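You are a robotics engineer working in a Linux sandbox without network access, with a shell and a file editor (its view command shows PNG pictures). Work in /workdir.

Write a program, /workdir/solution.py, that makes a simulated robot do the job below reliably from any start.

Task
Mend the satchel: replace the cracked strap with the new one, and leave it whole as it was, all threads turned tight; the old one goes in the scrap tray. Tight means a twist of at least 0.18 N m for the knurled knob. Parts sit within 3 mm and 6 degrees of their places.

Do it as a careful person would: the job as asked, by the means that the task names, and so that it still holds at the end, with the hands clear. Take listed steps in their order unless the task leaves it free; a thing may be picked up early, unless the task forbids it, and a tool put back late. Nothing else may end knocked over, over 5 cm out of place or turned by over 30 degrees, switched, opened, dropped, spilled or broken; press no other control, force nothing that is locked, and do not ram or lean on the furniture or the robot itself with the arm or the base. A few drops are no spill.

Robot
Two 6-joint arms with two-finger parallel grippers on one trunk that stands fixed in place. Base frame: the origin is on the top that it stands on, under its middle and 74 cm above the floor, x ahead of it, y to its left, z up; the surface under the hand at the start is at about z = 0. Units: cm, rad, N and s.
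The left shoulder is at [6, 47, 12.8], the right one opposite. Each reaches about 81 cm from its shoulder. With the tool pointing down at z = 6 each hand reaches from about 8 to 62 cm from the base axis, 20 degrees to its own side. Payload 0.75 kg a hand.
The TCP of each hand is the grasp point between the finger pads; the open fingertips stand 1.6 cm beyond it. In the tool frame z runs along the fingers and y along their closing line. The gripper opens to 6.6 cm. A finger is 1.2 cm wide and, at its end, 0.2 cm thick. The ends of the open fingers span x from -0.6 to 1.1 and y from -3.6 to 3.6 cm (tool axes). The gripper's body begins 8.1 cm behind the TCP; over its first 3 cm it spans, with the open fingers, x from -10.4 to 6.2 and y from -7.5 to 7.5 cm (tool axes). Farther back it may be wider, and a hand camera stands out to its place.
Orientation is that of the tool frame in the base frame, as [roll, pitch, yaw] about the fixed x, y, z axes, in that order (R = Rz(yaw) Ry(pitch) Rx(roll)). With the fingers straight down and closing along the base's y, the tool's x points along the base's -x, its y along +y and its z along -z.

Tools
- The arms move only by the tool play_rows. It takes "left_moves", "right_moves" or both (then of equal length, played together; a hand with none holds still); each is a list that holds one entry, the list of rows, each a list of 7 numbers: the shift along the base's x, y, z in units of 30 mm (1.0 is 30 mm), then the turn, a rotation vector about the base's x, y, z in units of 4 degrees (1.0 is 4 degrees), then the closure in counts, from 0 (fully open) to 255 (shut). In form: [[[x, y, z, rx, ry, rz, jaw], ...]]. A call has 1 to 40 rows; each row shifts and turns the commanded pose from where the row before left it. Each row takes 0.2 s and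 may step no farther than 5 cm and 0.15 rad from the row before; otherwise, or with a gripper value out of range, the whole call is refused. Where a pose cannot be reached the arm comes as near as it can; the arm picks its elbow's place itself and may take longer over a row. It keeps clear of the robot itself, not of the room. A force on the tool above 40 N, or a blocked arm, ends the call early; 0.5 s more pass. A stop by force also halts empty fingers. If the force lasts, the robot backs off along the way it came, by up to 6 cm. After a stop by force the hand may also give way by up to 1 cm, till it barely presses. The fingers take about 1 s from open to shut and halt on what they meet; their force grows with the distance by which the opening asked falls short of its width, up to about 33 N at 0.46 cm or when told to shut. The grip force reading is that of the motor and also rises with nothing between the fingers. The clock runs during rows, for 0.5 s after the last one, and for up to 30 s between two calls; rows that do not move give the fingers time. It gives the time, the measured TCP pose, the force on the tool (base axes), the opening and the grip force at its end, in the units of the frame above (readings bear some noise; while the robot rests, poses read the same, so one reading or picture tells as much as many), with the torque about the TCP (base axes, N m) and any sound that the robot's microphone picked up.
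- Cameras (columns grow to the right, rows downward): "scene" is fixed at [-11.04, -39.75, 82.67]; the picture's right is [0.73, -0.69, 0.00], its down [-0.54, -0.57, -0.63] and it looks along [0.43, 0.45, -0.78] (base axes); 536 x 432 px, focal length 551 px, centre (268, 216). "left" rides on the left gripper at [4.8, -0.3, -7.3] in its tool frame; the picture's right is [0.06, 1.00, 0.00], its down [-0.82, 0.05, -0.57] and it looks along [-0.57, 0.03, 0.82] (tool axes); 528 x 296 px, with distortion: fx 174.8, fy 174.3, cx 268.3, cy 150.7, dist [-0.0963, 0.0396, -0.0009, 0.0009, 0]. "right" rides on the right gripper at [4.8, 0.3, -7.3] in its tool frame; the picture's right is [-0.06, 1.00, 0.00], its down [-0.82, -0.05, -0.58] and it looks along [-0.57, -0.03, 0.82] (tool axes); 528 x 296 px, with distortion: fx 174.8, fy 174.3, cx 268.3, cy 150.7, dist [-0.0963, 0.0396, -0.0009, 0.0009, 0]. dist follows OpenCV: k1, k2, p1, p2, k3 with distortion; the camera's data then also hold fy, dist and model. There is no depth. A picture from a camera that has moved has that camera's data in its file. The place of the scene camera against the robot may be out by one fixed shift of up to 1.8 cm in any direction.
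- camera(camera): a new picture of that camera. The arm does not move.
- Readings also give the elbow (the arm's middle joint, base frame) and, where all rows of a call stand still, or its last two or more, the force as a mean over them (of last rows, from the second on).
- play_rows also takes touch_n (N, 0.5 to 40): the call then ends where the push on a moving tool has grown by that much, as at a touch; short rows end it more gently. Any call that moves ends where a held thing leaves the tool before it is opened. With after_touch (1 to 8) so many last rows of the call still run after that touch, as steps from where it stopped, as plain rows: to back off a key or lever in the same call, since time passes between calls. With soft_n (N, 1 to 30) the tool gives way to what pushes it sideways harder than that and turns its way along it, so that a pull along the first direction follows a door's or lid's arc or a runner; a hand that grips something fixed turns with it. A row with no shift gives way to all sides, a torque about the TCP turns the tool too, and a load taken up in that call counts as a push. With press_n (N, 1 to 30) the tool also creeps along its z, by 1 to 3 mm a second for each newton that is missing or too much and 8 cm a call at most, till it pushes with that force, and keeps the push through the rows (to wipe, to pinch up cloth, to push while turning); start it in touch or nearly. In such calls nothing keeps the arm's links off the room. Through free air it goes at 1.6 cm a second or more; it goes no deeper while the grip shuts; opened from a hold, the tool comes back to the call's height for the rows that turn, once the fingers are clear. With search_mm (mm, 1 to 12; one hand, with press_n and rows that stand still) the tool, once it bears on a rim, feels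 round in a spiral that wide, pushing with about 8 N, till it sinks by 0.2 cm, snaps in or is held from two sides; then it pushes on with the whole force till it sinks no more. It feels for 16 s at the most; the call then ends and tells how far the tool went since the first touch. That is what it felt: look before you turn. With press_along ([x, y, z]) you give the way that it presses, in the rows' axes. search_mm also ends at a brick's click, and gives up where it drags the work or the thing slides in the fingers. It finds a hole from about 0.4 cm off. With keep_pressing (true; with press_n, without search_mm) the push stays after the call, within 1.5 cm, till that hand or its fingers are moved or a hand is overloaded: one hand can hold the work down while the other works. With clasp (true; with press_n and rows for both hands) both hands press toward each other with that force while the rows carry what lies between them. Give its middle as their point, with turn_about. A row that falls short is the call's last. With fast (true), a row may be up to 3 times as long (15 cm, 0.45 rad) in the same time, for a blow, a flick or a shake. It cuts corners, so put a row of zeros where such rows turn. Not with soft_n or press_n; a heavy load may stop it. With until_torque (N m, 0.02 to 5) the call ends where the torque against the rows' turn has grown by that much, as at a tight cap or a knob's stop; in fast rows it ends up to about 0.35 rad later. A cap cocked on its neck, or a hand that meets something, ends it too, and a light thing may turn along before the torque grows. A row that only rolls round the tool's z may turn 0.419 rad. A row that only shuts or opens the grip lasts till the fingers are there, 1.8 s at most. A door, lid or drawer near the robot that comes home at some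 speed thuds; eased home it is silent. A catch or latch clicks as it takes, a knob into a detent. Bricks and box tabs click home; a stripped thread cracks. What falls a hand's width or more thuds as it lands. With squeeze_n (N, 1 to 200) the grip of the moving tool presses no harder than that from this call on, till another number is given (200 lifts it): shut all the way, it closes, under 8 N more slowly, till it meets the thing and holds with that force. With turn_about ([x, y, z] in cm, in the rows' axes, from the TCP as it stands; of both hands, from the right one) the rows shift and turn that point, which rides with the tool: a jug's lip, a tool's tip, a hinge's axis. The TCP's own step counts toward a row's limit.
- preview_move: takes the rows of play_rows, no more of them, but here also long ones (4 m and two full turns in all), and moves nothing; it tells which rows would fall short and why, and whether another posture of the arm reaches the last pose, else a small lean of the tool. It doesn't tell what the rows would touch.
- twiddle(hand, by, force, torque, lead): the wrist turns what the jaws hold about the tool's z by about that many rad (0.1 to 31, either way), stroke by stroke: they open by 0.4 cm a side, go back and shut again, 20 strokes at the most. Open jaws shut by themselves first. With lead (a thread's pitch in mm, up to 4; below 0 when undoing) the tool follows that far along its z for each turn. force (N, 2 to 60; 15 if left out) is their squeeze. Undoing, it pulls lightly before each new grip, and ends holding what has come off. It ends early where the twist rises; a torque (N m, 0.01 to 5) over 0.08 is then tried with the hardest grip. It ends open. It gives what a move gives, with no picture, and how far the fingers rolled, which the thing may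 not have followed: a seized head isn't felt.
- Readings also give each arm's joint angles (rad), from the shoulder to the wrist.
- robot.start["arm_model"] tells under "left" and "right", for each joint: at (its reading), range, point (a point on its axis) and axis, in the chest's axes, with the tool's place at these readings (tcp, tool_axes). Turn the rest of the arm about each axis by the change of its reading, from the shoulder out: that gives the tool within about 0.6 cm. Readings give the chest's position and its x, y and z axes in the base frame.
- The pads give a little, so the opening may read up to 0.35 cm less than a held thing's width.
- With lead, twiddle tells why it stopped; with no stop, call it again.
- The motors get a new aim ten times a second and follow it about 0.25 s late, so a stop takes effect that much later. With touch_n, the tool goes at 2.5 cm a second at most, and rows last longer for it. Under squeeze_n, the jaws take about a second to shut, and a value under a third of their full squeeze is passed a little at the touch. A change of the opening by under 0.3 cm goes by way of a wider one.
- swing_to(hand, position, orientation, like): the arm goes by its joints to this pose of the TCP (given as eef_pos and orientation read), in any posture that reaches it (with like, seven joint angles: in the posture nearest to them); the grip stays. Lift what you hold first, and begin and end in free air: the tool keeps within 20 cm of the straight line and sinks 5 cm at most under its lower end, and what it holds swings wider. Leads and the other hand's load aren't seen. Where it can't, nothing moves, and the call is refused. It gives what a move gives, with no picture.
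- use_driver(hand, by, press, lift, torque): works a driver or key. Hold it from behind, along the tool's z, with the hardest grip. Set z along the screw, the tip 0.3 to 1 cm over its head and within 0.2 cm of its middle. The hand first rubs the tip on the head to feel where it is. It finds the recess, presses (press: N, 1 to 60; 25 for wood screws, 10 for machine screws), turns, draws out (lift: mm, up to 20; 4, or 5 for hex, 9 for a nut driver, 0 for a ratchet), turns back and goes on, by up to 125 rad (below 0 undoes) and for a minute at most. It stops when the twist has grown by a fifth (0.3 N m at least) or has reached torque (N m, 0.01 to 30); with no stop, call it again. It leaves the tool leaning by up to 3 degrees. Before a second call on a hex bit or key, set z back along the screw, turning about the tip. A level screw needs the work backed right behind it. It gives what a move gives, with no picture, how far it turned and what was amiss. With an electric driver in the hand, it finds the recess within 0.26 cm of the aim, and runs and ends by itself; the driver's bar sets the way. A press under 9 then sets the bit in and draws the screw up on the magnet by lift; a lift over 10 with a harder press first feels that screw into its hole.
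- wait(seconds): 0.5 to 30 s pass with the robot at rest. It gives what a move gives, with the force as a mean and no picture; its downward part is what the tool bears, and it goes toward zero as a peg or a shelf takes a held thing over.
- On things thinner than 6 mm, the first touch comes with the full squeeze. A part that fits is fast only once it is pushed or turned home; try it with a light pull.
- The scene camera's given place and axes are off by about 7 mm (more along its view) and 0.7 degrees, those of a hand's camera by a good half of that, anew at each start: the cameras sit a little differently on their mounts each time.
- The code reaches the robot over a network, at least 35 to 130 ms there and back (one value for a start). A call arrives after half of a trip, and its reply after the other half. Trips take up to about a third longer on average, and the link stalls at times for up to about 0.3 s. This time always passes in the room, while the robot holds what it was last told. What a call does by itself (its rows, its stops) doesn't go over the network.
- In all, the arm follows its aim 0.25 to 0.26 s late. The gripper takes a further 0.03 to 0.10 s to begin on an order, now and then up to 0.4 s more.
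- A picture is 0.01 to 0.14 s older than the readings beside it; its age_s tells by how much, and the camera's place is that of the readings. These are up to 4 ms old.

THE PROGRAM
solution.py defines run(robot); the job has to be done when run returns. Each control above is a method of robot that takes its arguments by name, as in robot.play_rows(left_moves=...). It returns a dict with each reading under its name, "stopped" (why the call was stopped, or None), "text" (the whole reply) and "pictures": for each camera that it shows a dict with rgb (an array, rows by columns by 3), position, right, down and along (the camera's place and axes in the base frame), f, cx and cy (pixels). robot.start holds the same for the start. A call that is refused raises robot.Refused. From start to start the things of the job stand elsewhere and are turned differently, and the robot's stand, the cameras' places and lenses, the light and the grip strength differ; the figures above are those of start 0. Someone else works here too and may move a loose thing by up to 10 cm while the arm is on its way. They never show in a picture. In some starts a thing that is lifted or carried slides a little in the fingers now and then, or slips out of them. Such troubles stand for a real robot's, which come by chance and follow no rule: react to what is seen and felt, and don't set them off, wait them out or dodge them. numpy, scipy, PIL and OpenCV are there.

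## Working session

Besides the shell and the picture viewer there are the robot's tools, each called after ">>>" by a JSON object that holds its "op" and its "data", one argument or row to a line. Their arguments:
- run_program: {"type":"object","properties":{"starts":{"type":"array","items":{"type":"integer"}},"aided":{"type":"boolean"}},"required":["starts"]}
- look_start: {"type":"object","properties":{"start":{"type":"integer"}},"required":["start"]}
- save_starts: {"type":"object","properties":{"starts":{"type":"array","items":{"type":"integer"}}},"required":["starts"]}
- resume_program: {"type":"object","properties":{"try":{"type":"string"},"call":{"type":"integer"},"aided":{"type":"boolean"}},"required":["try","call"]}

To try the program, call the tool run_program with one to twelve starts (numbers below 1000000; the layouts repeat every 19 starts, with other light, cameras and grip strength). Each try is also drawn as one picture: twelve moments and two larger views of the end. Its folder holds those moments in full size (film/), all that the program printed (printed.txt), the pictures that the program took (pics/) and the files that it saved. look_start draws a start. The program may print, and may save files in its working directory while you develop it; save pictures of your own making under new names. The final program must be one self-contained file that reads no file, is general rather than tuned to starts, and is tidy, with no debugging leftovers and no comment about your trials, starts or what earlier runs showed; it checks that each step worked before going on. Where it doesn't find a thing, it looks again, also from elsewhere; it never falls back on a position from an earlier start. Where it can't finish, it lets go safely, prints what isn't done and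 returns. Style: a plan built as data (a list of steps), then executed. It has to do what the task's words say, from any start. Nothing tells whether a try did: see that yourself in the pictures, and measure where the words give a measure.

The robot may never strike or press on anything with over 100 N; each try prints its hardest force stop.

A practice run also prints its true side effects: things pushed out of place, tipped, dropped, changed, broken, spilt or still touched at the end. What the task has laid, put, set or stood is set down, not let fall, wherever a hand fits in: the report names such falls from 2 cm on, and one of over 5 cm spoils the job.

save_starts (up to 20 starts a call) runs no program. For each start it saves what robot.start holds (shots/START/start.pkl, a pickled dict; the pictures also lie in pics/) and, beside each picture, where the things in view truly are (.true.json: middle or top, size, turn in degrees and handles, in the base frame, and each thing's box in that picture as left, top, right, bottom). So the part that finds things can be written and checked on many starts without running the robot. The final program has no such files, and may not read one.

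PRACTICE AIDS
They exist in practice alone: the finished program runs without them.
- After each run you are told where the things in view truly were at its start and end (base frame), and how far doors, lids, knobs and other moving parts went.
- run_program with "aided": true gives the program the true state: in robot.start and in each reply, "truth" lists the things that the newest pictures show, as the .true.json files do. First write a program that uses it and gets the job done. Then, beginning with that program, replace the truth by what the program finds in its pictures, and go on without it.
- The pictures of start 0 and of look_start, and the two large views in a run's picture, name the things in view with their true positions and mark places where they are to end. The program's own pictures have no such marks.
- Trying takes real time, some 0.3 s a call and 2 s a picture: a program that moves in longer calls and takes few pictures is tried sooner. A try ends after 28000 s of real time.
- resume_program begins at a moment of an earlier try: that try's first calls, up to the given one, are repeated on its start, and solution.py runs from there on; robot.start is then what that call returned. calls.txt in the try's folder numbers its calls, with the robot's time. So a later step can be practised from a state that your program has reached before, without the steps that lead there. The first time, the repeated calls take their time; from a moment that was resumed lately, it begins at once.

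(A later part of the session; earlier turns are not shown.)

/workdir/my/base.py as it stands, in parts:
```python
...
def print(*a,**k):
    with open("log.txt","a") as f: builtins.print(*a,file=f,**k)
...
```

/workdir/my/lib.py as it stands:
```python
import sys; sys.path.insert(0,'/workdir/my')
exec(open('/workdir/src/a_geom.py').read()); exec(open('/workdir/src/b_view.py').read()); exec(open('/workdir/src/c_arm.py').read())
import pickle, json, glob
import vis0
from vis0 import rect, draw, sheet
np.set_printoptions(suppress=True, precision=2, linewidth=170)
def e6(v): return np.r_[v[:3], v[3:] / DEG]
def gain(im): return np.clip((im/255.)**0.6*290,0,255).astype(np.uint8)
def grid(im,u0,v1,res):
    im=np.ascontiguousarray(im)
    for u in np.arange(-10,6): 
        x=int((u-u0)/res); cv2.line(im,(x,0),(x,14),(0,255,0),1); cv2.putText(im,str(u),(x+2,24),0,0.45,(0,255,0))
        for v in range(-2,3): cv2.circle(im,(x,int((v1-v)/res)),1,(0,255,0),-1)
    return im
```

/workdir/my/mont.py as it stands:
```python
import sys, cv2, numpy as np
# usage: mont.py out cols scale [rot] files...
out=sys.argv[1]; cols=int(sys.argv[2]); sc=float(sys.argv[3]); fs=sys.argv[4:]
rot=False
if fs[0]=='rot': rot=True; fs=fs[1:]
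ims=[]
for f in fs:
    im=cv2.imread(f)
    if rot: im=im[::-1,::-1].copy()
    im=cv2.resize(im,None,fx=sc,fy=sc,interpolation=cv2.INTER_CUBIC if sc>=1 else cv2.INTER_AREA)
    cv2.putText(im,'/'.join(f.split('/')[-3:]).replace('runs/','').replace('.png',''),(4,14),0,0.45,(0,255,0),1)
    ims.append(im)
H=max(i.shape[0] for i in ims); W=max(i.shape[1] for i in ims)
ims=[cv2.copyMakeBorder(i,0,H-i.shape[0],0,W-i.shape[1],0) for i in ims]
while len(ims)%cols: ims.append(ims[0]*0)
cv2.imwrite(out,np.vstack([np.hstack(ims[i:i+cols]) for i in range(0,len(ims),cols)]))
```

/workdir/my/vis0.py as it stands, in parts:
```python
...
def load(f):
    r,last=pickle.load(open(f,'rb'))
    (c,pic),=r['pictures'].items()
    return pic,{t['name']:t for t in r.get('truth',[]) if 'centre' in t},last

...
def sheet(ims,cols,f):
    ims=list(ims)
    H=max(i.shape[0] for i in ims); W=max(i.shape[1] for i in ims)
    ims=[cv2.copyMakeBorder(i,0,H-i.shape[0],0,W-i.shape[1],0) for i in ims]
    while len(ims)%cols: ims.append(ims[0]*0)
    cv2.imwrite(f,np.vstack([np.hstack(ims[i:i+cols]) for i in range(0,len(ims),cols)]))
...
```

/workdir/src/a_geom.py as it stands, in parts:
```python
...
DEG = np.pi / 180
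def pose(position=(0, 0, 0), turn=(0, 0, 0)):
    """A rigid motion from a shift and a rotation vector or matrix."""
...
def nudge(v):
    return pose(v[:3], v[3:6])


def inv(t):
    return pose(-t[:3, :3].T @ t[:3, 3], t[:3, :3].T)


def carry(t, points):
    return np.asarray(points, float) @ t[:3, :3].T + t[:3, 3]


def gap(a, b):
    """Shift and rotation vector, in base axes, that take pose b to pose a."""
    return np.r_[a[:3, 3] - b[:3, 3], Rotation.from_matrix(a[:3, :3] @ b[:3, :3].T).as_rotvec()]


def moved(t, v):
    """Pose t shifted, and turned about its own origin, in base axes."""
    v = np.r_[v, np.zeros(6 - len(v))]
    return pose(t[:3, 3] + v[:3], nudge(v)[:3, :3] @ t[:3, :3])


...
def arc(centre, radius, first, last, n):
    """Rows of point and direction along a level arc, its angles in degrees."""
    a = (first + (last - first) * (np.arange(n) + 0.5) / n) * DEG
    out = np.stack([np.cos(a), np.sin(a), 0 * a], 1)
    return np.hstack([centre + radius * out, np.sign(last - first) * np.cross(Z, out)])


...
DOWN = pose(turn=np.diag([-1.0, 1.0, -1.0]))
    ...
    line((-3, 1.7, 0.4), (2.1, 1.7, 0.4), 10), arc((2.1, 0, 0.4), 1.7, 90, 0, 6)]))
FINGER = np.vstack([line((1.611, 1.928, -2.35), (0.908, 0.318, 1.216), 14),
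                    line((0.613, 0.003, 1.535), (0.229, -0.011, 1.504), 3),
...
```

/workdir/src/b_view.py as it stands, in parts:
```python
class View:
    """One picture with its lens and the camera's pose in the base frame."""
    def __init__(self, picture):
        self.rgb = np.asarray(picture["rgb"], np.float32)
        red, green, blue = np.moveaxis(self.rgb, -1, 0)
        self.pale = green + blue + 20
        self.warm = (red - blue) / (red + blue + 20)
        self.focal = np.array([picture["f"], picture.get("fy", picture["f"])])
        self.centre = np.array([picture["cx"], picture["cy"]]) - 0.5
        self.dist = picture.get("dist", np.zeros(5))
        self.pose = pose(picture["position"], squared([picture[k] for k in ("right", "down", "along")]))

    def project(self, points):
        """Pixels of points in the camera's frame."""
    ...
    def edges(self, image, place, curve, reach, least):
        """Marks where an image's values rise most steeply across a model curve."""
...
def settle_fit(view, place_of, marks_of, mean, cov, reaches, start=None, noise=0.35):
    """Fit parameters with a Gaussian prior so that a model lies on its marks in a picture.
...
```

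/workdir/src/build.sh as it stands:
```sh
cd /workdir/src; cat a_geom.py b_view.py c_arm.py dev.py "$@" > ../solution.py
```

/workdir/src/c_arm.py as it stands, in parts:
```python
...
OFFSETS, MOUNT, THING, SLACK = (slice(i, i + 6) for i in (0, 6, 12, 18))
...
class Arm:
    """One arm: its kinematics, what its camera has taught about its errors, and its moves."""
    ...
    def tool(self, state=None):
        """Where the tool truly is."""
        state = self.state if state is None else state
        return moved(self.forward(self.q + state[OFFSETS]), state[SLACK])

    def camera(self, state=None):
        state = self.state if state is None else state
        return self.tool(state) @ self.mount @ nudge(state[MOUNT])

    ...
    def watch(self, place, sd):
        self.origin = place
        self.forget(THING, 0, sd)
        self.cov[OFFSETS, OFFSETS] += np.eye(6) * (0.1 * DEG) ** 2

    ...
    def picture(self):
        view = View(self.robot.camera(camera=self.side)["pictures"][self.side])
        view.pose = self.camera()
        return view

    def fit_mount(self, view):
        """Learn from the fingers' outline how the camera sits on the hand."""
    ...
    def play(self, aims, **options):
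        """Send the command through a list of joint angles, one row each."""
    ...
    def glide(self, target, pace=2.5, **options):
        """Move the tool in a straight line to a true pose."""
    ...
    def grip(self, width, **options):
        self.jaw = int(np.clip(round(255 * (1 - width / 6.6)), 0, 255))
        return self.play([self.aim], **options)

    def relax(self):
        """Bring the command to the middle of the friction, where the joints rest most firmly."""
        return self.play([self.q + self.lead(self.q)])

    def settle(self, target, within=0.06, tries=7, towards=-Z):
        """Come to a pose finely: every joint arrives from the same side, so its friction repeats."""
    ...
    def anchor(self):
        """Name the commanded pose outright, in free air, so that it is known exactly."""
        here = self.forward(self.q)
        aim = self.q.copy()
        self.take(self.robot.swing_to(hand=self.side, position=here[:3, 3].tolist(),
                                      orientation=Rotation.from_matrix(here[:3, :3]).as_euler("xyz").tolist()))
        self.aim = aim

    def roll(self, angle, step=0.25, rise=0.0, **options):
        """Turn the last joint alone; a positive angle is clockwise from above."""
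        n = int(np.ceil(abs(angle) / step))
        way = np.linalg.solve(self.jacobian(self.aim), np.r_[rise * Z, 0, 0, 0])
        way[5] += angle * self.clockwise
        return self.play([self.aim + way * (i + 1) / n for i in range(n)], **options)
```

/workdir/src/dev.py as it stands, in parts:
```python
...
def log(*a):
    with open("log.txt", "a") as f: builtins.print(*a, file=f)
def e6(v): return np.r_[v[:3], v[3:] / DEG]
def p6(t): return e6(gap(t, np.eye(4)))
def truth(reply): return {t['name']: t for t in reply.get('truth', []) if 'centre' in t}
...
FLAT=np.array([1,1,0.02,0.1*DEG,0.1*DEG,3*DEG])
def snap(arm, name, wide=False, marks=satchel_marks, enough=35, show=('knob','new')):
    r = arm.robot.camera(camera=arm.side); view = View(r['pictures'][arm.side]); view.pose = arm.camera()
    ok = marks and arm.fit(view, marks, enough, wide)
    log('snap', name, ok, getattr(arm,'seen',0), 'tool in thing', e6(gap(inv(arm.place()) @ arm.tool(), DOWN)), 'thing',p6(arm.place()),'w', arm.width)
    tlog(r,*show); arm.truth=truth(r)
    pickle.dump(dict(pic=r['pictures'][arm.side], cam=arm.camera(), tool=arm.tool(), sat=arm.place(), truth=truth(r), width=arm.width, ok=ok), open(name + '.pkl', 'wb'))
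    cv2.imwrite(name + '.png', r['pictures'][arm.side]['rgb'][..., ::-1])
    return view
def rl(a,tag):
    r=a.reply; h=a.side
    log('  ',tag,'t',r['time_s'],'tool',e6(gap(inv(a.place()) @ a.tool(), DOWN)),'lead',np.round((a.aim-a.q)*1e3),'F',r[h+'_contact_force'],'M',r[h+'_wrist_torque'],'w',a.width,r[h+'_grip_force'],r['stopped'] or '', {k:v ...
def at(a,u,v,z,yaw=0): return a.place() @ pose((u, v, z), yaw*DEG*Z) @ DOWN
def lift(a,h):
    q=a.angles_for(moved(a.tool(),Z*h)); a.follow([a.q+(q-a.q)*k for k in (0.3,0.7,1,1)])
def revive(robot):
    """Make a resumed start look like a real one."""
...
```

View /workdir/my/a.png

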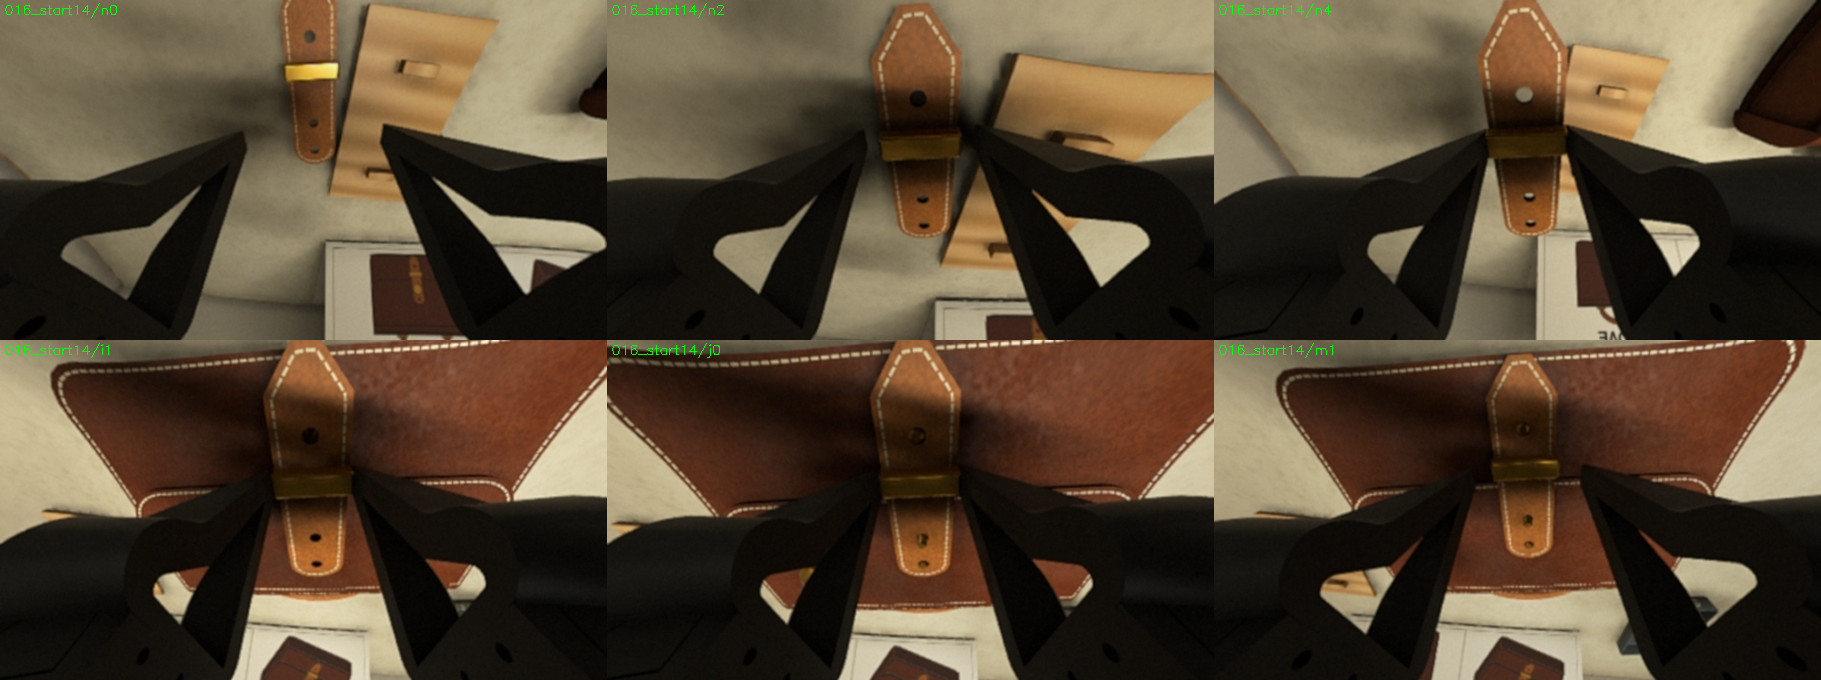

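```bash
cd /workdir; cat > my/k5.py <<'E'
exec(open('/workdir/my/lib.py').read())
ims=[]
for f,c in [('015_start14/b2',(0,0,1.2)),('015_start14/s5',(0,0,1.8)),('015_start14/free',(0,0,3)),('015_start14/down',(3,-7,.8)),('015_start14/left_knob',(3,-7,.8)),('015_start14/p3',(3,-7,.8)),('013_start5/s3',(0,0,1.6)),('013_start5/over',(2.7,-7,1.5))]:
    d=pickle.load(open(f'runs/{f}.pkl','rb')); v=View(d['pic']); r,g,b=np.moveaxis(v.rgb,-1,0)
    br=(g-b)/(g+b+10)
    x,y=v.project(carry(inv(d['cam'])@d['sat'],c)).astype(int)
    a=gain(v.rgb[y-42:y+42,x-42:x+42,::-1]); bb=np.clip(br[y-42:y+42,x-42:x+42]*300,0,255).astype(np.uint8)
    ims+= [cv2.resize(a,None,fx=5,fy=5,interpolation=cv2.INTER_CUBIC),cv2.resize(cv2.cvtColor(bb,cv2.COLOR_GRAY2BGR),None,fx=5,fy=5,interpolation=cv2.INTER_CUBIC)]
sheet(ims,4,'my/a.png')
E
python my/k5.py
```

```text
(no output)
```

View /workdir/my/a.png

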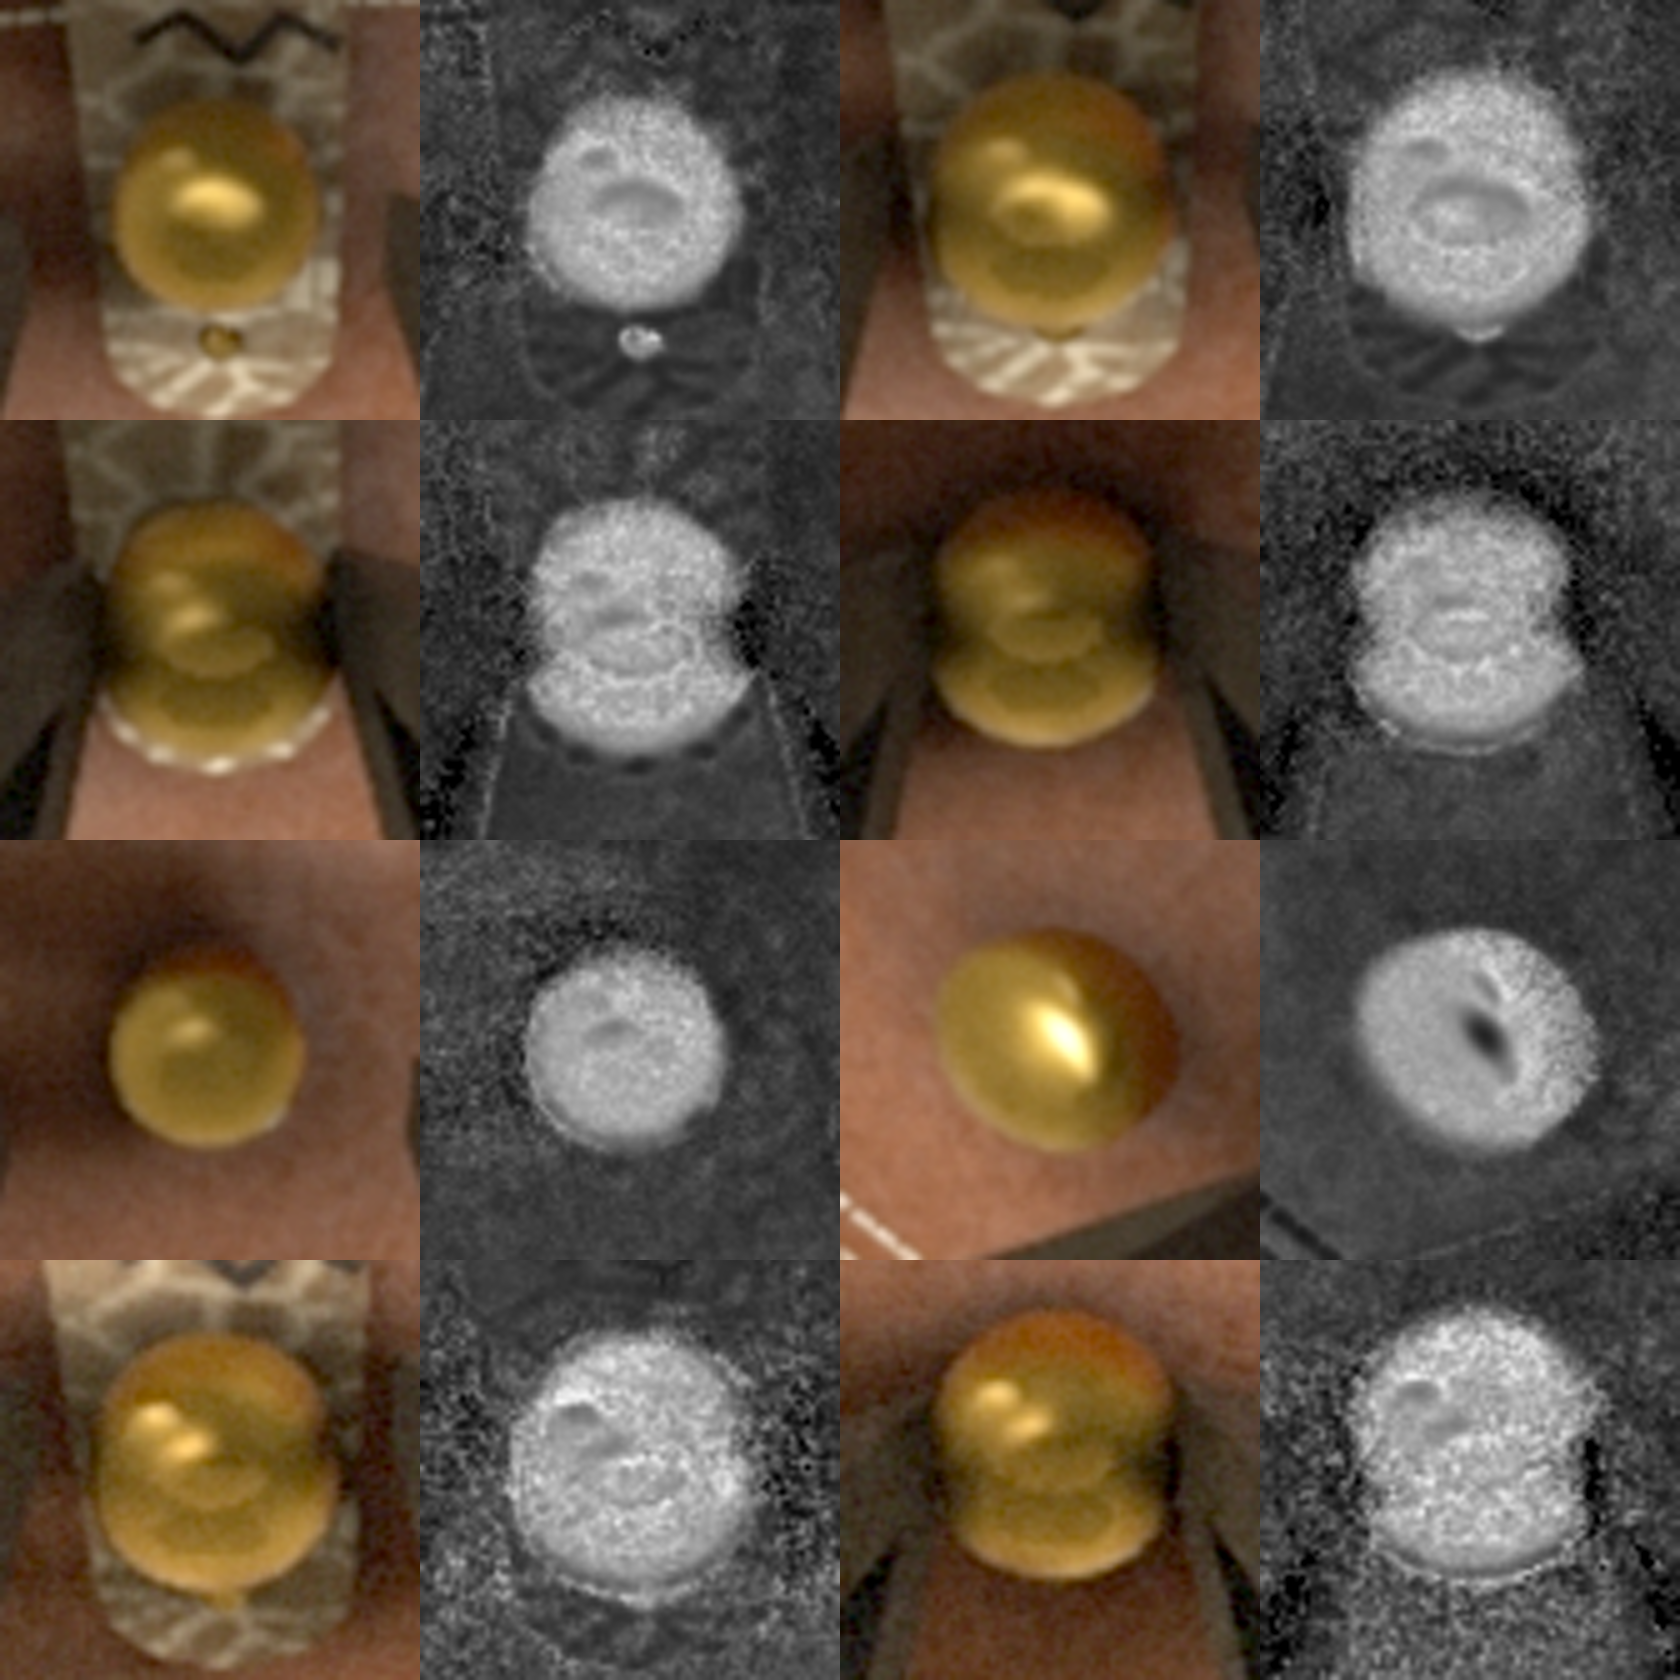

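```bash
cd /workdir; python - <<'E'
s=open('src/b_view.py').read()
s=s.replace('''        self.focal =''','''        red, green, blue = np.moveaxis(cv2.GaussianBlur(self.rgb, (0, 0), 0.9), -1, 0)
        self.brass = (green - blue) / (green + blue + 10)
        self.focal =''')
s+='''

def knob_marks(view, place, reach):
    rim = np.unique((view.project(carry(place, KNOB[:, :3])) @ COMPASS.T).argmax(0))
    return view.edges(view.brass, place, KNOB[rim], reach, 0.1)
'''
open('src/b_view.py','w').write(s)
s=open('src/a_geom.py').read()
s=s.replace("FINGER =","KNOB = np.vstack([arc((0, 0, z), r, 360, 0, 72) for r, z in ((1.3, 0), (1.3, 1.1), (1.0, 1.45), (0.5, 1.6))])\nCOMPASS = arc((0, 0, 0), 1, 0, 360, 36)[:, :2]\nFINGER =")
open('src/a_geom.py','w').write(s)
E
cat > my/k6.py <<'E'
exec(open('/workdir/my/lib.py').read())
L=[('015_start14/b0',.4,0),('015_start14/b1',.4,0),('015_start14/b2',.4,0)]+[(f'015_start14/s{k}',.4+.094*(k+1),0) for k in range(6)]+[('013_start5/b1',.4,0),('013_start5/b2',.4,0)]+[(f'013_start5/s{k}',.4+.094*(k+1),0) for k in range(4)]+[(f'015_start14/{n}',0,1) for n in ('left_knob','p3','p4','p5')]
D=[]
for f,z,free in L:
    d=pickle.load(open(f'runs/{f}.pkl','rb')); D.append((View(d['pic']),inv(d['cam'])@d['sat'],z,free,d,f))
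def model(p):
    prof=[(p[0],0),(p[1],0.3),(1.3,p[2]),(p[3],1.25),(p[4],1.5),(0.3,1.6)]
    return np.vstack([arc((0,0,z),r,360,0,72) for r,z in prof])
p=np.array([1.25,1.3,0.9,1.1,0.8,3,-7.05,0,0])
def place(p,T,z,free): return T@pose((p[5],p[6],0) if free else (p[7],p[8],z))
for it in range(6):
    KNOB=model(p); M=[]
    for v,T,z,free,d,f in D:
        m=knob_marks(v,place(p,T,z,free),6 if it<2 else 3); M.append(m)
    def res(p):
        K=model(p); out=[]
        for (v,T,z,free,d,f),m in zip(D,M):
            px=v.project(carry(place(p,T,z,free),K[:,:3]))
            out.append((px@-m[:,5:7].T).max(0)+(m[:,3:5]*m[:,5:7]).sum(1))
        return np.concatenate(out+[(p[:5]-[1.25,1.3,0.9,1.1,0.8])*3])
    r=least_squares(res,p,loss='cauchy',f_scale=0.5,diff_step=None,x_scale=0.1); p=r.x; print(p,np.sqrt(np.mean(r.fun**2)),np.median(np.abs(r.fun)))
KNOB=model(p)
for v,T,z,free,d,f in D:
    base=place(p,T,z,free)
    a=settle_fit(v,lambda x:base@nudge(x),knob_marks,np.zeros(6),np.diag(np.r_[.3,.3,.001,.001,.001,.001]**2),(6,4,3))
    b=settle_fit(v,lambda x:base@nudge(x),knob_marks,np.zeros(6),np.diag(np.r_[.3,.3,.3,.001,.001,.001]**2),(6,4,3))
    print(f,len(a[2]),a[0][:2],'free z',b[0][:3])
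for f in ['015_start14/free','015_start14/over','015_start14/down','013_start5/free','013_start5/up','013_start5/over']:
    d=pickle.load(open(f'runs/{f}.pkl','rb')); v=View(d['pic']); base=inv(d['cam'])@d['tool']@inv(pose((0,0,1.8))@DOWN)
    a=settle_fit(v,lambda x:base@nudge(x),knob_marks,np.zeros(6),np.diag(np.r_[.3,.3,.3,.001,.001,.001]**2),(8,6,4,3))
    print(f,len(a[2]),a[0][:3],np.sqrt(np.diag(a[1]))[:3])
E
python my/k6.py
```

```text
[ 1.2   1.24  0.84  1.05 -0.49  2.96 -7.1   0.01 -0.04] 1.6657554058470103 0.6111562656405454
[ 1.2   1.24  0.86  0.93  0.49  2.97 -7.11  0.01 -0.04] 1.6991634975214385 0.5659605309929887
[ 1.2   1.24  0.86  0.93  0.54  2.97 -7.11  0.01 -0.04] 1.0425121069965673 0.5181863181969106
[ 1.2   1.24  0.86  0.93  0.54  2.97 -7.11  0.01 -0.04] 1.040962516353296 0.5209756505621392
[ 1.2   1.24  0.86  0.93  0.56  2.97 -7.11  0.01 -0.04] 1.0390895163781642 0.5175077059087698
[ 1.2   1.24  0.86  0.93  0.56  2.97 -7.11  0.01 -0.04] 1.0418485011918288 0.5156009196186915
015_start14/b0 23 [ 0.1  -0.03] free z [ 0.48  0.25 -1.4 ]
015_start14/b1 36 [-0.01  0.01] free z [ 0.17  0.   -0.4 ]
015_start14/b2 28 [-0.    0.01] free z [-0.09 -0.    0.21]
015_start14/s0 25 [0.   0.04] free z [-0.04  0.04  0.06]
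015_start14/s1 26 [ 0.01 -0.02] free z [ 0.04 -0.02 -0.05]
015_start14/s2 23 [ 0.01 -0.  ] free z [-0.07 -0.    0.12]
015_start14/s3 24 [ 0.01 -0.03] free z [-0.02 -0.02  0.05]
015_start14/s4 23 [ 0.01 -0.02] free z [-0.02 -0.02  0.05]
015_start14/s5 26 [ 0.02 -0.04] free z [ 0.02 -0.04  0.01]
013_start5/b1 36 [ 0.01 -0.01] free z [ 0.06 -0.01 -0.12]
013_start5/b2 25 [-0.03  0.03] free z [-0.03  0.03 -0.01]
013_start5/s0 19 [0.01 0.03] free z [-0.05  0.04  0.17]
013_start5/s1 18 [-0.03  0.04] free z [-0.    0.03 -0.05]
013_start5/s2 26 [0. 0.] free z [ 0.04 -0.   -0.07]
013_start5/s3 15 [-0.01 -0.  ] free z [ 0.01 -0.01 -0.04]
015_start14/left_knob 20 [-0.02 -0.04] free z [-0.16 -0.03  0.62]
015_start14/p3 34 [-0.    0.02] free z [-0.    0.02 -0.  ]
015_start14/p4 31 [ 0.01 -0.01] free z [ 0.1  -0.19 -0.15]
015_start14/p5 36 [ 0.01 -0.02] free z [ 0.04 -0.12 -0.09]
015_start14/free 23 [-0.18 -0.03  0.27] [0.02 0.01 0.04]
015_start14/over 20 [-0.24 -0.04  0.3 ] [0.02 0.01 0.04]
015_start14/down 15 [-0.06 -0.06  0.04] [0.02 0.01 0.05]
013_start5/free 22 [-0.32 -0.01  0.2 ] [0.02 0.01 0.04]
013_start5/up 25 [-0.38 -0.    0.28] [0.02 0.01 0.03]
013_start5/over 16 [-0.35 -0.02  0.23] [0.02 0.01 0.04]
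```

```bash
cd /workdir/src; tail -2 ../runs/016_start14/calls.txt; head -1 ../runs/016_start14/log.txt | cut -c150-600; python - <<'E'
s=open('a_geom.py').read()
s=s.replace("((1.3, 0), (1.3, 1.1), (1.0, 1.45), (0.5, 1.6))","((1.2, 0), (1.3, 0.86), (0.93, 1.25), (0.45, 1.55))")
open('a_geom.py','w').write(s)
E
cat > x8.py <<'E'
START=14
def knob_at(a,view,guess,sd=(0.4,0.4,0.01)):
    base=inv(a.camera())@guess
    v,cov,m=settle_fit(view,lambda x:base@nudge(x),knob_marks,np.zeros(6),np.diag(np.r_[sd,.001,.001,.001]**2),(14,8,5,3))
    log('   knob',len(m),p6(inv(a.place())@guess@nudge(v))[:3]); return guess@nudge(v)
def run(robot):
    revive(robot)
    a=Arm(robot,'right'); T=truth(robot.start); k=T['leather satchel']
    a.anchor(); a.glide(moved(a.tool(),Z*6)); a.grip(6.6); a.glide(pose((32,-26,22))@DOWN); log('mount', a.fit_mount(a.picture()), e6(a.state[MOUNT]))
    sat=pose((*k['centre'][:2],6),(k['yaw']+90)*DEG*Z)@pose((-3,0,0)); a.watch(sat,FLAT)
    a.glide(moved(at(a,-2,0,13),[0,-3,0])); snap(a,'b0',True); a.glide(at(a,-2,0,7)); snap(a,'b1')
    a.glide(at(a,3,-7,5)); a.grip(4.4); kn=knob_at(a,snap(a,'b2'),a.place()@pose((3,-7,0)))
    a.glide(kn@pose((0,0,2.5))@DOWN); a.settle(kn@pose((0,0,1.9))@DOWN,within=0.04); a.relax(); a.grip(0,squeeze_n=20); rl(a,'grip')
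    kn=knob_at(a,snap(a,'b3'),kn); held=inv(a.tool())@kn; log('held',e6(gap(inv(held),DOWN)))
    def over(z,du=0,dv=0): return a.place()@pose((du,dv,z))@inv(held)
    def where(): log('      knob in satchel',p6(inv(a.place())@a.tool()@held))
    lift(a,1.0); lift(a,1.0); a.glide(over(1.9)); knob_at(a,snap(a,'i0'),a.tool()@held); where()
    for i,(du,dv) in enumerate([(0.1,0),(0.2,0),(0.3,0),(0,0.15),(0,-0.25),(-0.15,0),(0,0)]):
        log('TRY',du,dv)
        a.settle(over(1.45,du,dv),within=0.04); rl(a,f'settled {a.tries}'); where()
        for z in (1.1,0.85):
            a.glide(over(z,du,dv)); rl(a,f'down {z}'); where()
        knob_at(a,snap(a,f'j{i}'),a.tool()@held); where()
        if i==6: break
        lift(a,0.8)
    q6=a.aim[5]; a.roll(-2.95-q6); rl(a,'backed'); where()
    for k in range(4): a.roll(5.9/4); rl(a,'on'); where()
    aim=a.aim.copy(); lift(a,0.3); rl(a,'pull'); where(); a.play([aim]); 
    a.grip(4.0); a.roll(q6-2.95); snap(a,'s0')
    for i in range(4):
        a.settle(at(a,0,0,2.75-0.1*i)); a.relax(); q6=a.aim[5]; a.roll(-2.95-q6); a.grip(0,squeeze_n=20); rl(a,'grip')
        for k in range(2): a.roll(5.9/2); rl(a,'on')
        a.grip(4.0); a.roll(q6-2.95); snap(a,f's{i+1}')
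E
sh build.sh x8.py
```

```text
242 359.5 s play_rows
243 359.6 s camera
_force', 'left_joint angles', 'left_elbow', 'right_eef_pos', 'right_orientation', 'right_contact_force', 'right_wrist_torque', 'right_grip_width', 'right_grip_force', 'right_joint angles', 'right_elbow', "right joints allow a turn about the tool's z of", 'chest position', 'chest axes', 'truth', 'pictures', 'arm_model']
```

>>> {"op": "resume_program", "data": {
  "try": "016_start14",
  "call": 243,
  "aided": true
}}

```text
start 14: the program ran to its end; ended at 566 s after 131 calls; force stops 0; side effects: none; picture: runs/017_start14/film.png
truly, at the start (base frame, cm): leather satchel middle [24.2, -0.8, 3.6], turned -75.0 degrees; new strap middle [36.5, -32.4, 0.6], turned -76.0 degrees; knurled knob middle [21.3, -1.6, 7.2], turned -75.0 degrees; cracked strap middle [18.8, -2.3, 6.6], turned -75.0 degrees; scrap tray top [43.4, 27.5, 0.4], turned -75.0 degrees; scrap tray middle [43.4, 27.5, 1.3], turned -75.0 degrees; strap rest middle [38.2, -25.5, 0.9], turned -85.0 degrees; leaflet middle [60.7, -5.4, 13.3], turned -84.0 degrees
truly, at the end (base frame, cm): leather satchel middle [23.4, -3.2, 3.6], turned -73.0 degrees; new strap middle [18.0, -4.9, 6.6], turned -73.0 degrees; knurled knob middle [20.5, -4.1, 7.4], turned -130.0 degrees; cracked strap middle [44.0, 27.4, 1.0], turned -75.0 degrees; scrap tray top [43.5, 27.1, 0.4], turned -74.0 degrees; scrap tray middle [43.5, 27.1, 1.3], turned -74.0 degrees; strap rest middle [38.2, -25.4, 0.9], turned -86.0 degrees; leaflet middle [60.7, -5.4, 13.3], turned -84.0 degrees
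```

```bash
cd /workdir; grep -v "true new" runs/017_start14/log.txt | tail -n +2 | cut -c1-180; python my/mont.py my/a.png 3 1.15 runs/017_start14/{b3,i0,j2,j6,s0,s4}.png
```

```text
mount True [-0.25  0.21  0.18 -0.07 -0.12 -0.46]
snap b0 True 107 tool in thing [-2.82 -3.73 12.88 -1.42  2.29 -0.41] thing [20.43 -2.44  6.    0.   -0.01 15.88] w 6.6
    true knurled knob [25.8, -8.5, 6.8] -110.0 0 [6.0, 7.6]
snap b1 True 84 tool in thing [-2.06 -0.1   7.1   0.02 -0.16  0.18] thing [20.42 -2.41  6.    0.01 -0.   16.24] w 6.6
    true knurled knob [25.8, -8.5, 6.8] -110.0 0 [6.0, 7.6]
snap b2 True 46 tool in thing [ 3.02 -6.88  5.08 -0.07  0.05 -0.11] thing [20.38 -2.5   6.    0.01  0.01 15.59] w 4.4
    true knurled knob [25.8, -8.5, 6.8] -110.0 0 [6.0, 7.6]
   knob 15 [ 2.99 -7.19  0.  ]
   grip t 387.7 tool [ 3.04 -7.2   1.88  0.12  0.05 -0.22] lead [  1. -18.  -8.  -0.   2.   1.] F [1.6, 2.1, -0.2] M [-0.06, -0.02, -0.02] w 2.5 19.3  
snap b3 True 35 tool in thing [ 3.02 -7.2   1.88  0.08  0.06 -0.24] thing [20.38 -2.55  6.    0.01  0.02 15.58] w 2.5
    true knurled knob [26.0, -8.6, 6.8] -109.0 0 [6.0, 7.6]
   knob 16 [ 2.98 -7.19  0.  ]
held [ 0.04 -0.01  1.88  0.09  0.06 -0.24]
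snap i0 True 70 tool in thing [-0.09 -0.25  3.6  -0.32  0.07 -0.3 ] thing [20.38 -2.54  6.    0.01  0.02 15.57] w 2.5
    true knurled knob [21.0, -2.8, 8.5] -109.0 0 [7.7, 9.3]
   knob 11 [-0.03 -0.27  1.71]
      knob in satchel [-0.13 -0.25  1.72 -0.41  0.01 -0.06]
TRY 0.1 0
   settled 7 t 406.4 tool [ 0.17  0.    3.35  0.18  0.08 -0.36] lead [ 6. -6. -5. -1. -1.  5.] F [0.2, 0.8, -0.1] M [-0.02, -0.01, 0.05] w 2.5 18.8  
      knob in satchel [ 0.13  0.02  1.47  0.09  0.02 -0.12]
   down 1.1 t 407.6 tool [ 0.02 -0.03  3.03  0.17  0.23 -0.13] lead [ 1. -4. -4. -5. -2.  0.] F [-0.2, -0.2, 0.2] M [0.01, 0.03, -0.01] w 2.5 19.2  
      knob in satchel [-0.03 -0.02  1.15  0.08  0.17  0.11]
   down 0.85 t 408.8 tool [ 0.02 -0.07  2.94  0.19  0.15 -0.27] lead [-2. -1. -6. -4. -5.  5.] F [-0.9, -0.8, 9.1] M [-0.17, 0.06, 0.08] w 2.5 19.1  
      knob in satchel [-0.02 -0.05  1.06  0.1   0.09 -0.03]
snap j0 True 77 tool in thing [-0.01  0.    2.93  0.21  0.12 -0.39] thing [20.42 -2.54  6.    0.01  0.02 15.66] w 2.5
    true knurled knob [21.1, -2.6, 7.8] -108.0 0 [7.0, 8.6]
   knob 13 [ 0.02 -0.02  1.04]
      knob in satchel [-0.05  0.02  1.05  0.12  0.06 -0.15]
TRY 0.2 0
   settled 4 t 418.4 tool [ 0.21 -0.01  3.43  0.16 -0.04 -0.1 ] lead [ 3. -2. -9.  2.  2.  8.] F [-0.3, 0.1, 0.9] M [-0.02, -0.01, 0.02] w 2.5 19.5  
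      knob in satchel [ 0.17  0.    1.55  0.07 -0.1   0.15]
   down 1.1 t 419.6 tool [ 0.17 -0.05  3.08  0.09  0.04 -0.22] lead [-3. -4. -3.  1. -3.  3.] F [-0.5, 0.6, 5.3] M [-0.07, 0.02, 0.02] w 2.5 18.9  
      knob in satchel [ 0.13 -0.04  1.2  -0.   -0.02  0.02]
   down 0.85 t 420.8 tool [ 0.24 -0.03  3.01  0.32 -0.08 -0.33] lead [-2. -1. -1. -0. -3. -3.] F [-0.4, 0.1, 8.4] M [-0.15, 0.02, 0.0] w 2.5 18.8  
      knob in satchel [ 0.21 -0.01  1.13  0.23 -0.14 -0.08]
snap j1 True 73 tool in thing [ 0.46  0.22  3.04  0.44 -0.1  -0.55] thing [20.35 -2.73  6.    0.01  0.02 15.92] w 2.5
    true knurled knob [21.4, -2.5, 7.9] -108.0 3 [7.0, 8.8]
   knob 10 [0.49 0.3  1.16]
      knob in satchel [ 0.43  0.25  1.16  0.35 -0.16 -0.31]
TRY 0.3 0
   settled 4 t 430.2 tool [ 0.39 -0.03  3.36 -0.06  0.02 -0.28] lead [ 2. -5. -5.  3. -3.  2.] F [0.0, 0.7, 0.7] M [-0.09, -0.03, 0.06] w 2.5 19.5  
      knob in satchel [ 0.35 -0.02  1.47 -0.15 -0.04 -0.04]
   down 1.1 t 431.4 tool [ 0.32 -0.11  3.04 -0.07  0.03 -0.29] lead [ 1. -5. -3.  4. -5. -4.] F [1.8, 1.1, 8.1] M [-0.08, 0.07, 0.02] w 2.5 19.4  
      knob in satchel [ 0.28 -0.11  1.16 -0.15 -0.03 -0.05]
   down 0.85 t 432.6 tool [ 0.33 -0.09  3.03  0.04  0.   -0.3 ] lead [ 0. -2.  1.  3. -9. -5.] F [0.5, 0.4, 8.5] M [-0.13, 0.08, 0.02] w 2.5 18.9  
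      knob in satchel [ 0.29 -0.08  1.15 -0.05 -0.05 -0.05]
snap j2 True 71 tool in thing [ 0.33 -0.06  3.01 -0.05  0.02 -0.31] thing [20.33 -2.82  6.    0.01  0.02 16.03] w 2.5
    true knurled knob [21.3, -2.9, 7.9] -107.0 5 [7.0, 8.9]
   knob 9 [ 0.36 -0.12  1.13]
      knob in satchel [ 0.29 -0.05  1.13 -0.14 -0.04 -0.06]
TRY 0 0.15
   settled 5 t 444.1 tool [ 0.03  0.11  3.42 -0.06 -0.09 -0.45] lead [ 2. -3. -7.  3. -1.  2.] F [0.6, 0.4, 1.6] M [-0.03, -0.03, 0.05] w 2.5 19.7  
      knob in satchel [-0.01  0.12  1.54 -0.15 -0.15 -0.2 ]
   down 1.1 t 445.3 tool [-0.02 -0.04  2.93 -0.17 -0.01 -0.48] lead [ -4.  -4.  -8.   6.  -1. -11.] F [-0.3, 0.5, 4.1] M [-0.03, -0.05, -0.04] w 2.5 19.8  
      knob in satchel [-0.05 -0.04  1.05 -0.26 -0.07 -0.23]
   down 0.85 t 446.5 tool [-0.   -0.03  2.94 -0.17 -0.01 -0.36] lead [ -1.  -2. -19.   6.  -9.  -8.] F [-1.8, -6.1, 1.4] M [0.1, -0.04, -0.07] w 2.5 19.2  
      knob in satchel [-0.04 -0.02  1.06 -0.26 -0.07 -0.12]
snap j3 True 76 tool in thing [-0.02  0.    2.92 -0.2   0.04 -0.42] thing [20.34 -2.87  6.    0.01  0.02 16.13] w 2.5
    true knurled knob [21.0, -2.9, 7.8] -107.0 0 [7.0, 8.6]
   knob 7 [-0.   -0.04  1.04]
      knob in satchel [-0.06  0.    1.04 -0.29 -0.02 -0.18]
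TRY 0 -0.25
   settled 3 t 454.1 tool [ 0.05 -0.29  3.37  0.21 -0.06 -0.23] lead [  3.  -1. -12.   1.   5.   4.] F [1.2, 0.1, -0.4] M [-0.05, -0.02, 0.04] w 2.5 18.9  
      knob in satchel [ 0.01 -0.27  1.49  0.12 -0.12  0.01]
   down 1.1 t 455.2 tool [-0.02 -0.36  3.08  0.13  0.01 -0.24] lead [ 1. -2. -6.  1. -1.  1.] F [0.5, 1.1, 7.8] M [-0.11, 0.08, 0.04] w 2.5 19.4  
      knob in satchel [-0.06 -0.35  1.19  0.04 -0.05  0.  ]
   down 0.85 t 456.4 tool [-0.01 -0.35  3.09  0.09 -0.12 -0.25] lead [ -1.   1. -13.   3.  -8.  -2.] F [-1.3, -5.5, 4.6] M [-0.06, 0.08, 0.04] w 2.5 19.4  
      knob in satchel [-0.05 -0.34  1.21  0.   -0.18 -0.  ]
snap j4 True 71 tool in thing [ 0.24 -0.08  3.1   0.23 -0.2  -0.29] thing [20.26 -3.06  6.    0.01  0.02 16.19] w 2.5
    true knurled knob [21.1, -3.3, 8.0] -107.0 1 [7.1, 8.8]
   knob 8 [ 0.33 -0.03  1.22]
      knob in satchel [ 0.2  -0.06  1.22  0.14 -0.26 -0.05]
TRY -0.15 0
   settled 2 t 461.9 tool [-0.06 -0.02  3.32  0.18  0.19 -0.27] lead [  5.  -3. -10.  -1.   5.   6.] F [0.8, 0.0, 0.3] M [0.07, -0.02, 0.04] w 2.5 19.1  
      knob in satchel [-0.11 -0.    1.44  0.09  0.13 -0.02]
   down 1.1 t 463.1 tool [-0.13 -0.1   2.96  0.14 -0.02 -0.3 ] lead [ 5. -4. -7. -1.  2.  4.] F [2.9, 0.8, 6.7] M [-0.06, -0.01, 0.02] w 2.5 18.7  
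      knob in satchel [-0.17 -0.08  1.08  0.06 -0.08 -0.06]
   down 0.85 t 464.3 tool [-0.13 -0.09  2.96  0.12 -0.08 -0.29] lead [  1.  -1. -18.   2.  -4.  -3.] F [-0.5, -2.2, 4.5] M [-0.16, 0.0, 0.0] w 2.5 19.1  
      knob in satchel [-0.16 -0.08  1.08  0.03 -0.14 -0.04]
snap j5 True 77 tool in thing [-0.08 -0.02  2.96  0.02 -0.04 -0.36] thing [20.22 -3.18  6.    0.    0.02 16.31] w 2.5
    true knurled knob [20.8, -3.4, 7.8] -107.0 0 [7.0, 8.6]
   knob 9 [ 0.01 -0.06  1.07]
      knob in satchel [-0.11 -0.01  1.08 -0.07 -0.1  -0.12]
TRY 0 0
   settled 2 t 469.8 tool [ 0.01 -0.03  3.26 -0.03  0.15  0.03] lead [  3.  -3. -12.   0.   4.   8.] F [0.0, 0.7, 0.5] M [-0.04, -0.01, 0.03] w 2.5 19.3  
      knob in satchel [-0.04 -0.02  1.38 -0.12  0.09  0.27]
   down 1.1 t 471.0 tool [ 0.01 -0.09  3.11  0.02 -0.06 -0.24] lead [-2. -3. -3.  2. -4.  4.] F [0.7, -1.1, 8.4] M [-0.13, 0.0, 0.03] w 2.5 19.5  
      knob in satchel [-0.03 -0.08  1.23 -0.07 -0.12 -0.  ]
   down 0.85 t 472.2 tool [ 0.06 -0.06  3.03  0.24 -0.26 -0.24] lead [-2.  0. -3.  5. -3. -5.] F [1.1, 0.2, 9.7] M [-0.17, 0.05, 0.01] w 2.5 19.3  
      knob in satchel [ 0.03 -0.04  1.15  0.15 -0.32 -0.  ]
snap j6 True 73 tool in thing [ 0.27  0.2   3.04  0.34 -0.24 -0.44] thing [20.12 -3.41  6.    0.    0.02 16.46] w 2.5
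    true knurled knob [21.0, -3.4, 7.9] -106.0 4 [7.0, 8.9]
   knob 9 [0.34 0.21 1.16]
      knob in satchel [ 0.24  0.23  1.16  0.25 -0.3  -0.2 ]
   backed t 476.1 tool [  -0.41    0.2     2.9    -0.88    0.26 -136.27] lead [-10.   2. -10.  -4. -11. -13.] F [-2.9, -2.8, 10.9] M [-0.16, 0.04, -0.13] w 2.5 18.9  
      knob in satchel [  -0.39    0.21    1.02   -0.99    0.34 -136.02]
   on t 477.9 tool [ -0.07   0.33   2.87   0.28  -0.6  140.15] lead [ -7.   1. -10.   1.   4.   4.] F [-0.3, -0.3, 7.6] M [0.01, 0.01, 0.05] w 2.5 19.8  
      knob in satchel [ -0.05   0.31   0.99   0.31  -0.74 140.39]
   on t 479.7 tool [ 0.18  0.31  2.84  0.61 -0.56 55.45] lead [ -3.   1. -10.   1.  10.   6.] F [-0.3, 2.6, 5.6] M [0.03, -0.03, 0.08] w 2.5 19.0  
      knob in satchel [ 0.16  0.31  0.96  0.56 -0.65 55.7 ]
   on t 481.5 tool [  0.35   0.12   2.86   0.62  -0.1  -29.25] lead [  1.   1. -10.   3.   8.   6.] F [0.5, 0.8, 5.2] M [-0.01, -0.01, 0.06] w 2.5 18.8  
      knob in satchel [  0.33   0.17   0.98   0.52  -0.14 -29.01]
   on t 483.3 tool [   0.32   -0.07    2.84    0.02    0.17 -113.84] lead [  3.   1. -11.   3.  -0.   6.] F [0.3, -2.1, 7.2] M [-0.03, 0.01, 0.07] w 2.5 19.0  
      knob in satchel [   0.34   -0.04    0.96   -0.1     0.22 -113.6 ]
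   pull t 484.7 tool [   0.22   -0.11    3.     -0.1     0.06 -113.91] lead [ -2. -31. -21.   1.   4.  -3.] F [0.4, 1.0, -1.7] M [0.03, 0.03, 0.01] w 2.52 19.6  
      knob in satchel [   0.25   -0.07    1.12   -0.22    0.11 -113.67]
snap s0 True 80 tool in thing [-0.11  0.05  2.51 -0.16  0.35 -1.3 ] thing [20.22 -3.48  6.    0.    0.02 16.55] w 4.03
    true knurled knob [20.9, -3.6, 7.8] 138.0 0 [7.0, 8.6]
   grip t 498.8 tool [  -0.07   -0.11    2.68   -0.02   -0.36 -136.08] lead [ -1. -19. -12.   3.   0.  -4.] F [0.9, 1.3, 0.8] M [-0.04, 0.05, 0.03] w 2.5 18.2  
   on t 501.8 tool [-0.03 -0.03  2.64 -0.24 -0.26 55.84] lead [ -2. -19. -13.   4.   5.  11.] F [0.7, 3.4, -1.3] M [-0.04, 0.06, 0.06] w 2.5 17.9  
   on t 504.8 tool [  -0.12   -0.18    2.6    -0.19   -0.2  -113.1 ] lead [ -0. -17. -17.  -0.   3.  15.] F [0.6, 1.0, 1.1] M [-0.02, -0.01, 0.09] w 2.5 18.3  
snap s1 True 84 tool in thing [-0.02 -0.04  2.61  0.03 -0.05 -0.51] thing [20.23 -3.56  6.    0.    0.02 16.6 ] w 4.0
    true knurled knob [20.9, -3.7, 7.7] 161.0 0 [6.9, 8.5]
   grip t 516.0 tool [  -0.01   -0.03    2.61    0.05    0.11 -136.16] lead [ -0. -19. -12.   2.   4.  -2.] F [1.9, 3.0, -0.1] M [-0.01, 0.01, 0.01] w 2.5 18.7  
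   on t 519.0 tool [-0.02 -0.02  2.57  0.08 -0.16 55.26] lead [ -0. -18. -13.   3.   5.   5.] F [0.6, 2.5, -0.3] M [0.03, 0.02, 0.05] w 2.5 19.1  
   on t 522.0 tool [  -0.08   -0.12    2.54    0.05   -0.1  -113.15] lead [ -1. -16. -18.   4.   6.  14.] F [0.6, -0.2, 0.2] M [-0.1, -0.03, 0.05] w 2.5 19.2  
snap s2 True 82 tool in thing [-0.06 -0.03  2.55 -0.03  0.05 -0.59] thing [20.21 -3.66  6.   -0.    0.02 16.61] w 4.0
    true knurled knob [20.8, -3.8, 7.6] -176.0 0 [6.8, 8.4]
   grip t 537.5 tool [  -0.12   -0.12    2.4    -0.3    -0.25 -136.14] lead [ -1. -18. -15.   1.   3.  -5.] F [-0.1, 2.0, 2.0] M [-0.1, 0.08, -0.01] w 2.5 17.4  
   on t 540.7 tool [-0.09 -0.03  2.37 -0.08 -0.13 55.56] lead [ -2. -17. -17.   2.  10.   6.] F [2.4, 4.7, -0.2] M [0.08, 0.14, 0.06] w 2.5 18.3  
   on t 543.7 tool [  -0.25   -0.26    2.31   -0.72   -0.39 -113.42] lead [ -2. -17. -19.   1.   1.   8.] F [0.1, -0.2, 0.3] M [0.0, 0.17, 0.09] w 2.5 17.9  
snap s3 True 80 tool in thing [-0.01 -0.09  2.36 -0.36  0.21 -0.62] thing [20.1  -3.79  6.   -0.    0.02 16.62] w 4.0
    true knurled knob [20.6, -4.0, 7.5] -154.0 0 [6.7, 8.3]
   grip t 557.0 tool [  -0.11   -0.12    2.42   -0.1    -0.36 -136.06] lead [ -1. -17. -13.   2.  -0.  -7.] F [0.9, 1.0, 0.2] M [-0.06, 0.04, -0.02] w 2.5 18.9  
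   on t 560.0 tool [-0.07 -0.05  2.39 -0.34 -0.3  55.99] lead [ -2. -17. -15.   6.   5.   8.] F [1.4, 4.0, 0.2] M [-0.05, 0.12, 0.07] w 2.5 19.3  
   on t 563.0 tool [  -0.19   -0.24    2.34   -0.51   -0.26 -113.15] lead [  1. -16. -18.  -1.  -1.  11.] F [0.5, 0.2, 0.3] M [0.04, 0.09, 0.04] w 2.5 18.4  
snap s4 True 81 tool in thing [-0.01 -0.14  2.36 -0.46  0.   -0.45] thing [19.99 -3.91  6.   -0.01  0.02 16.58] w 4.0
    true knurled knob [20.5, -4.1, 7.4] -130.0 0 [6.6, 8.2]
```

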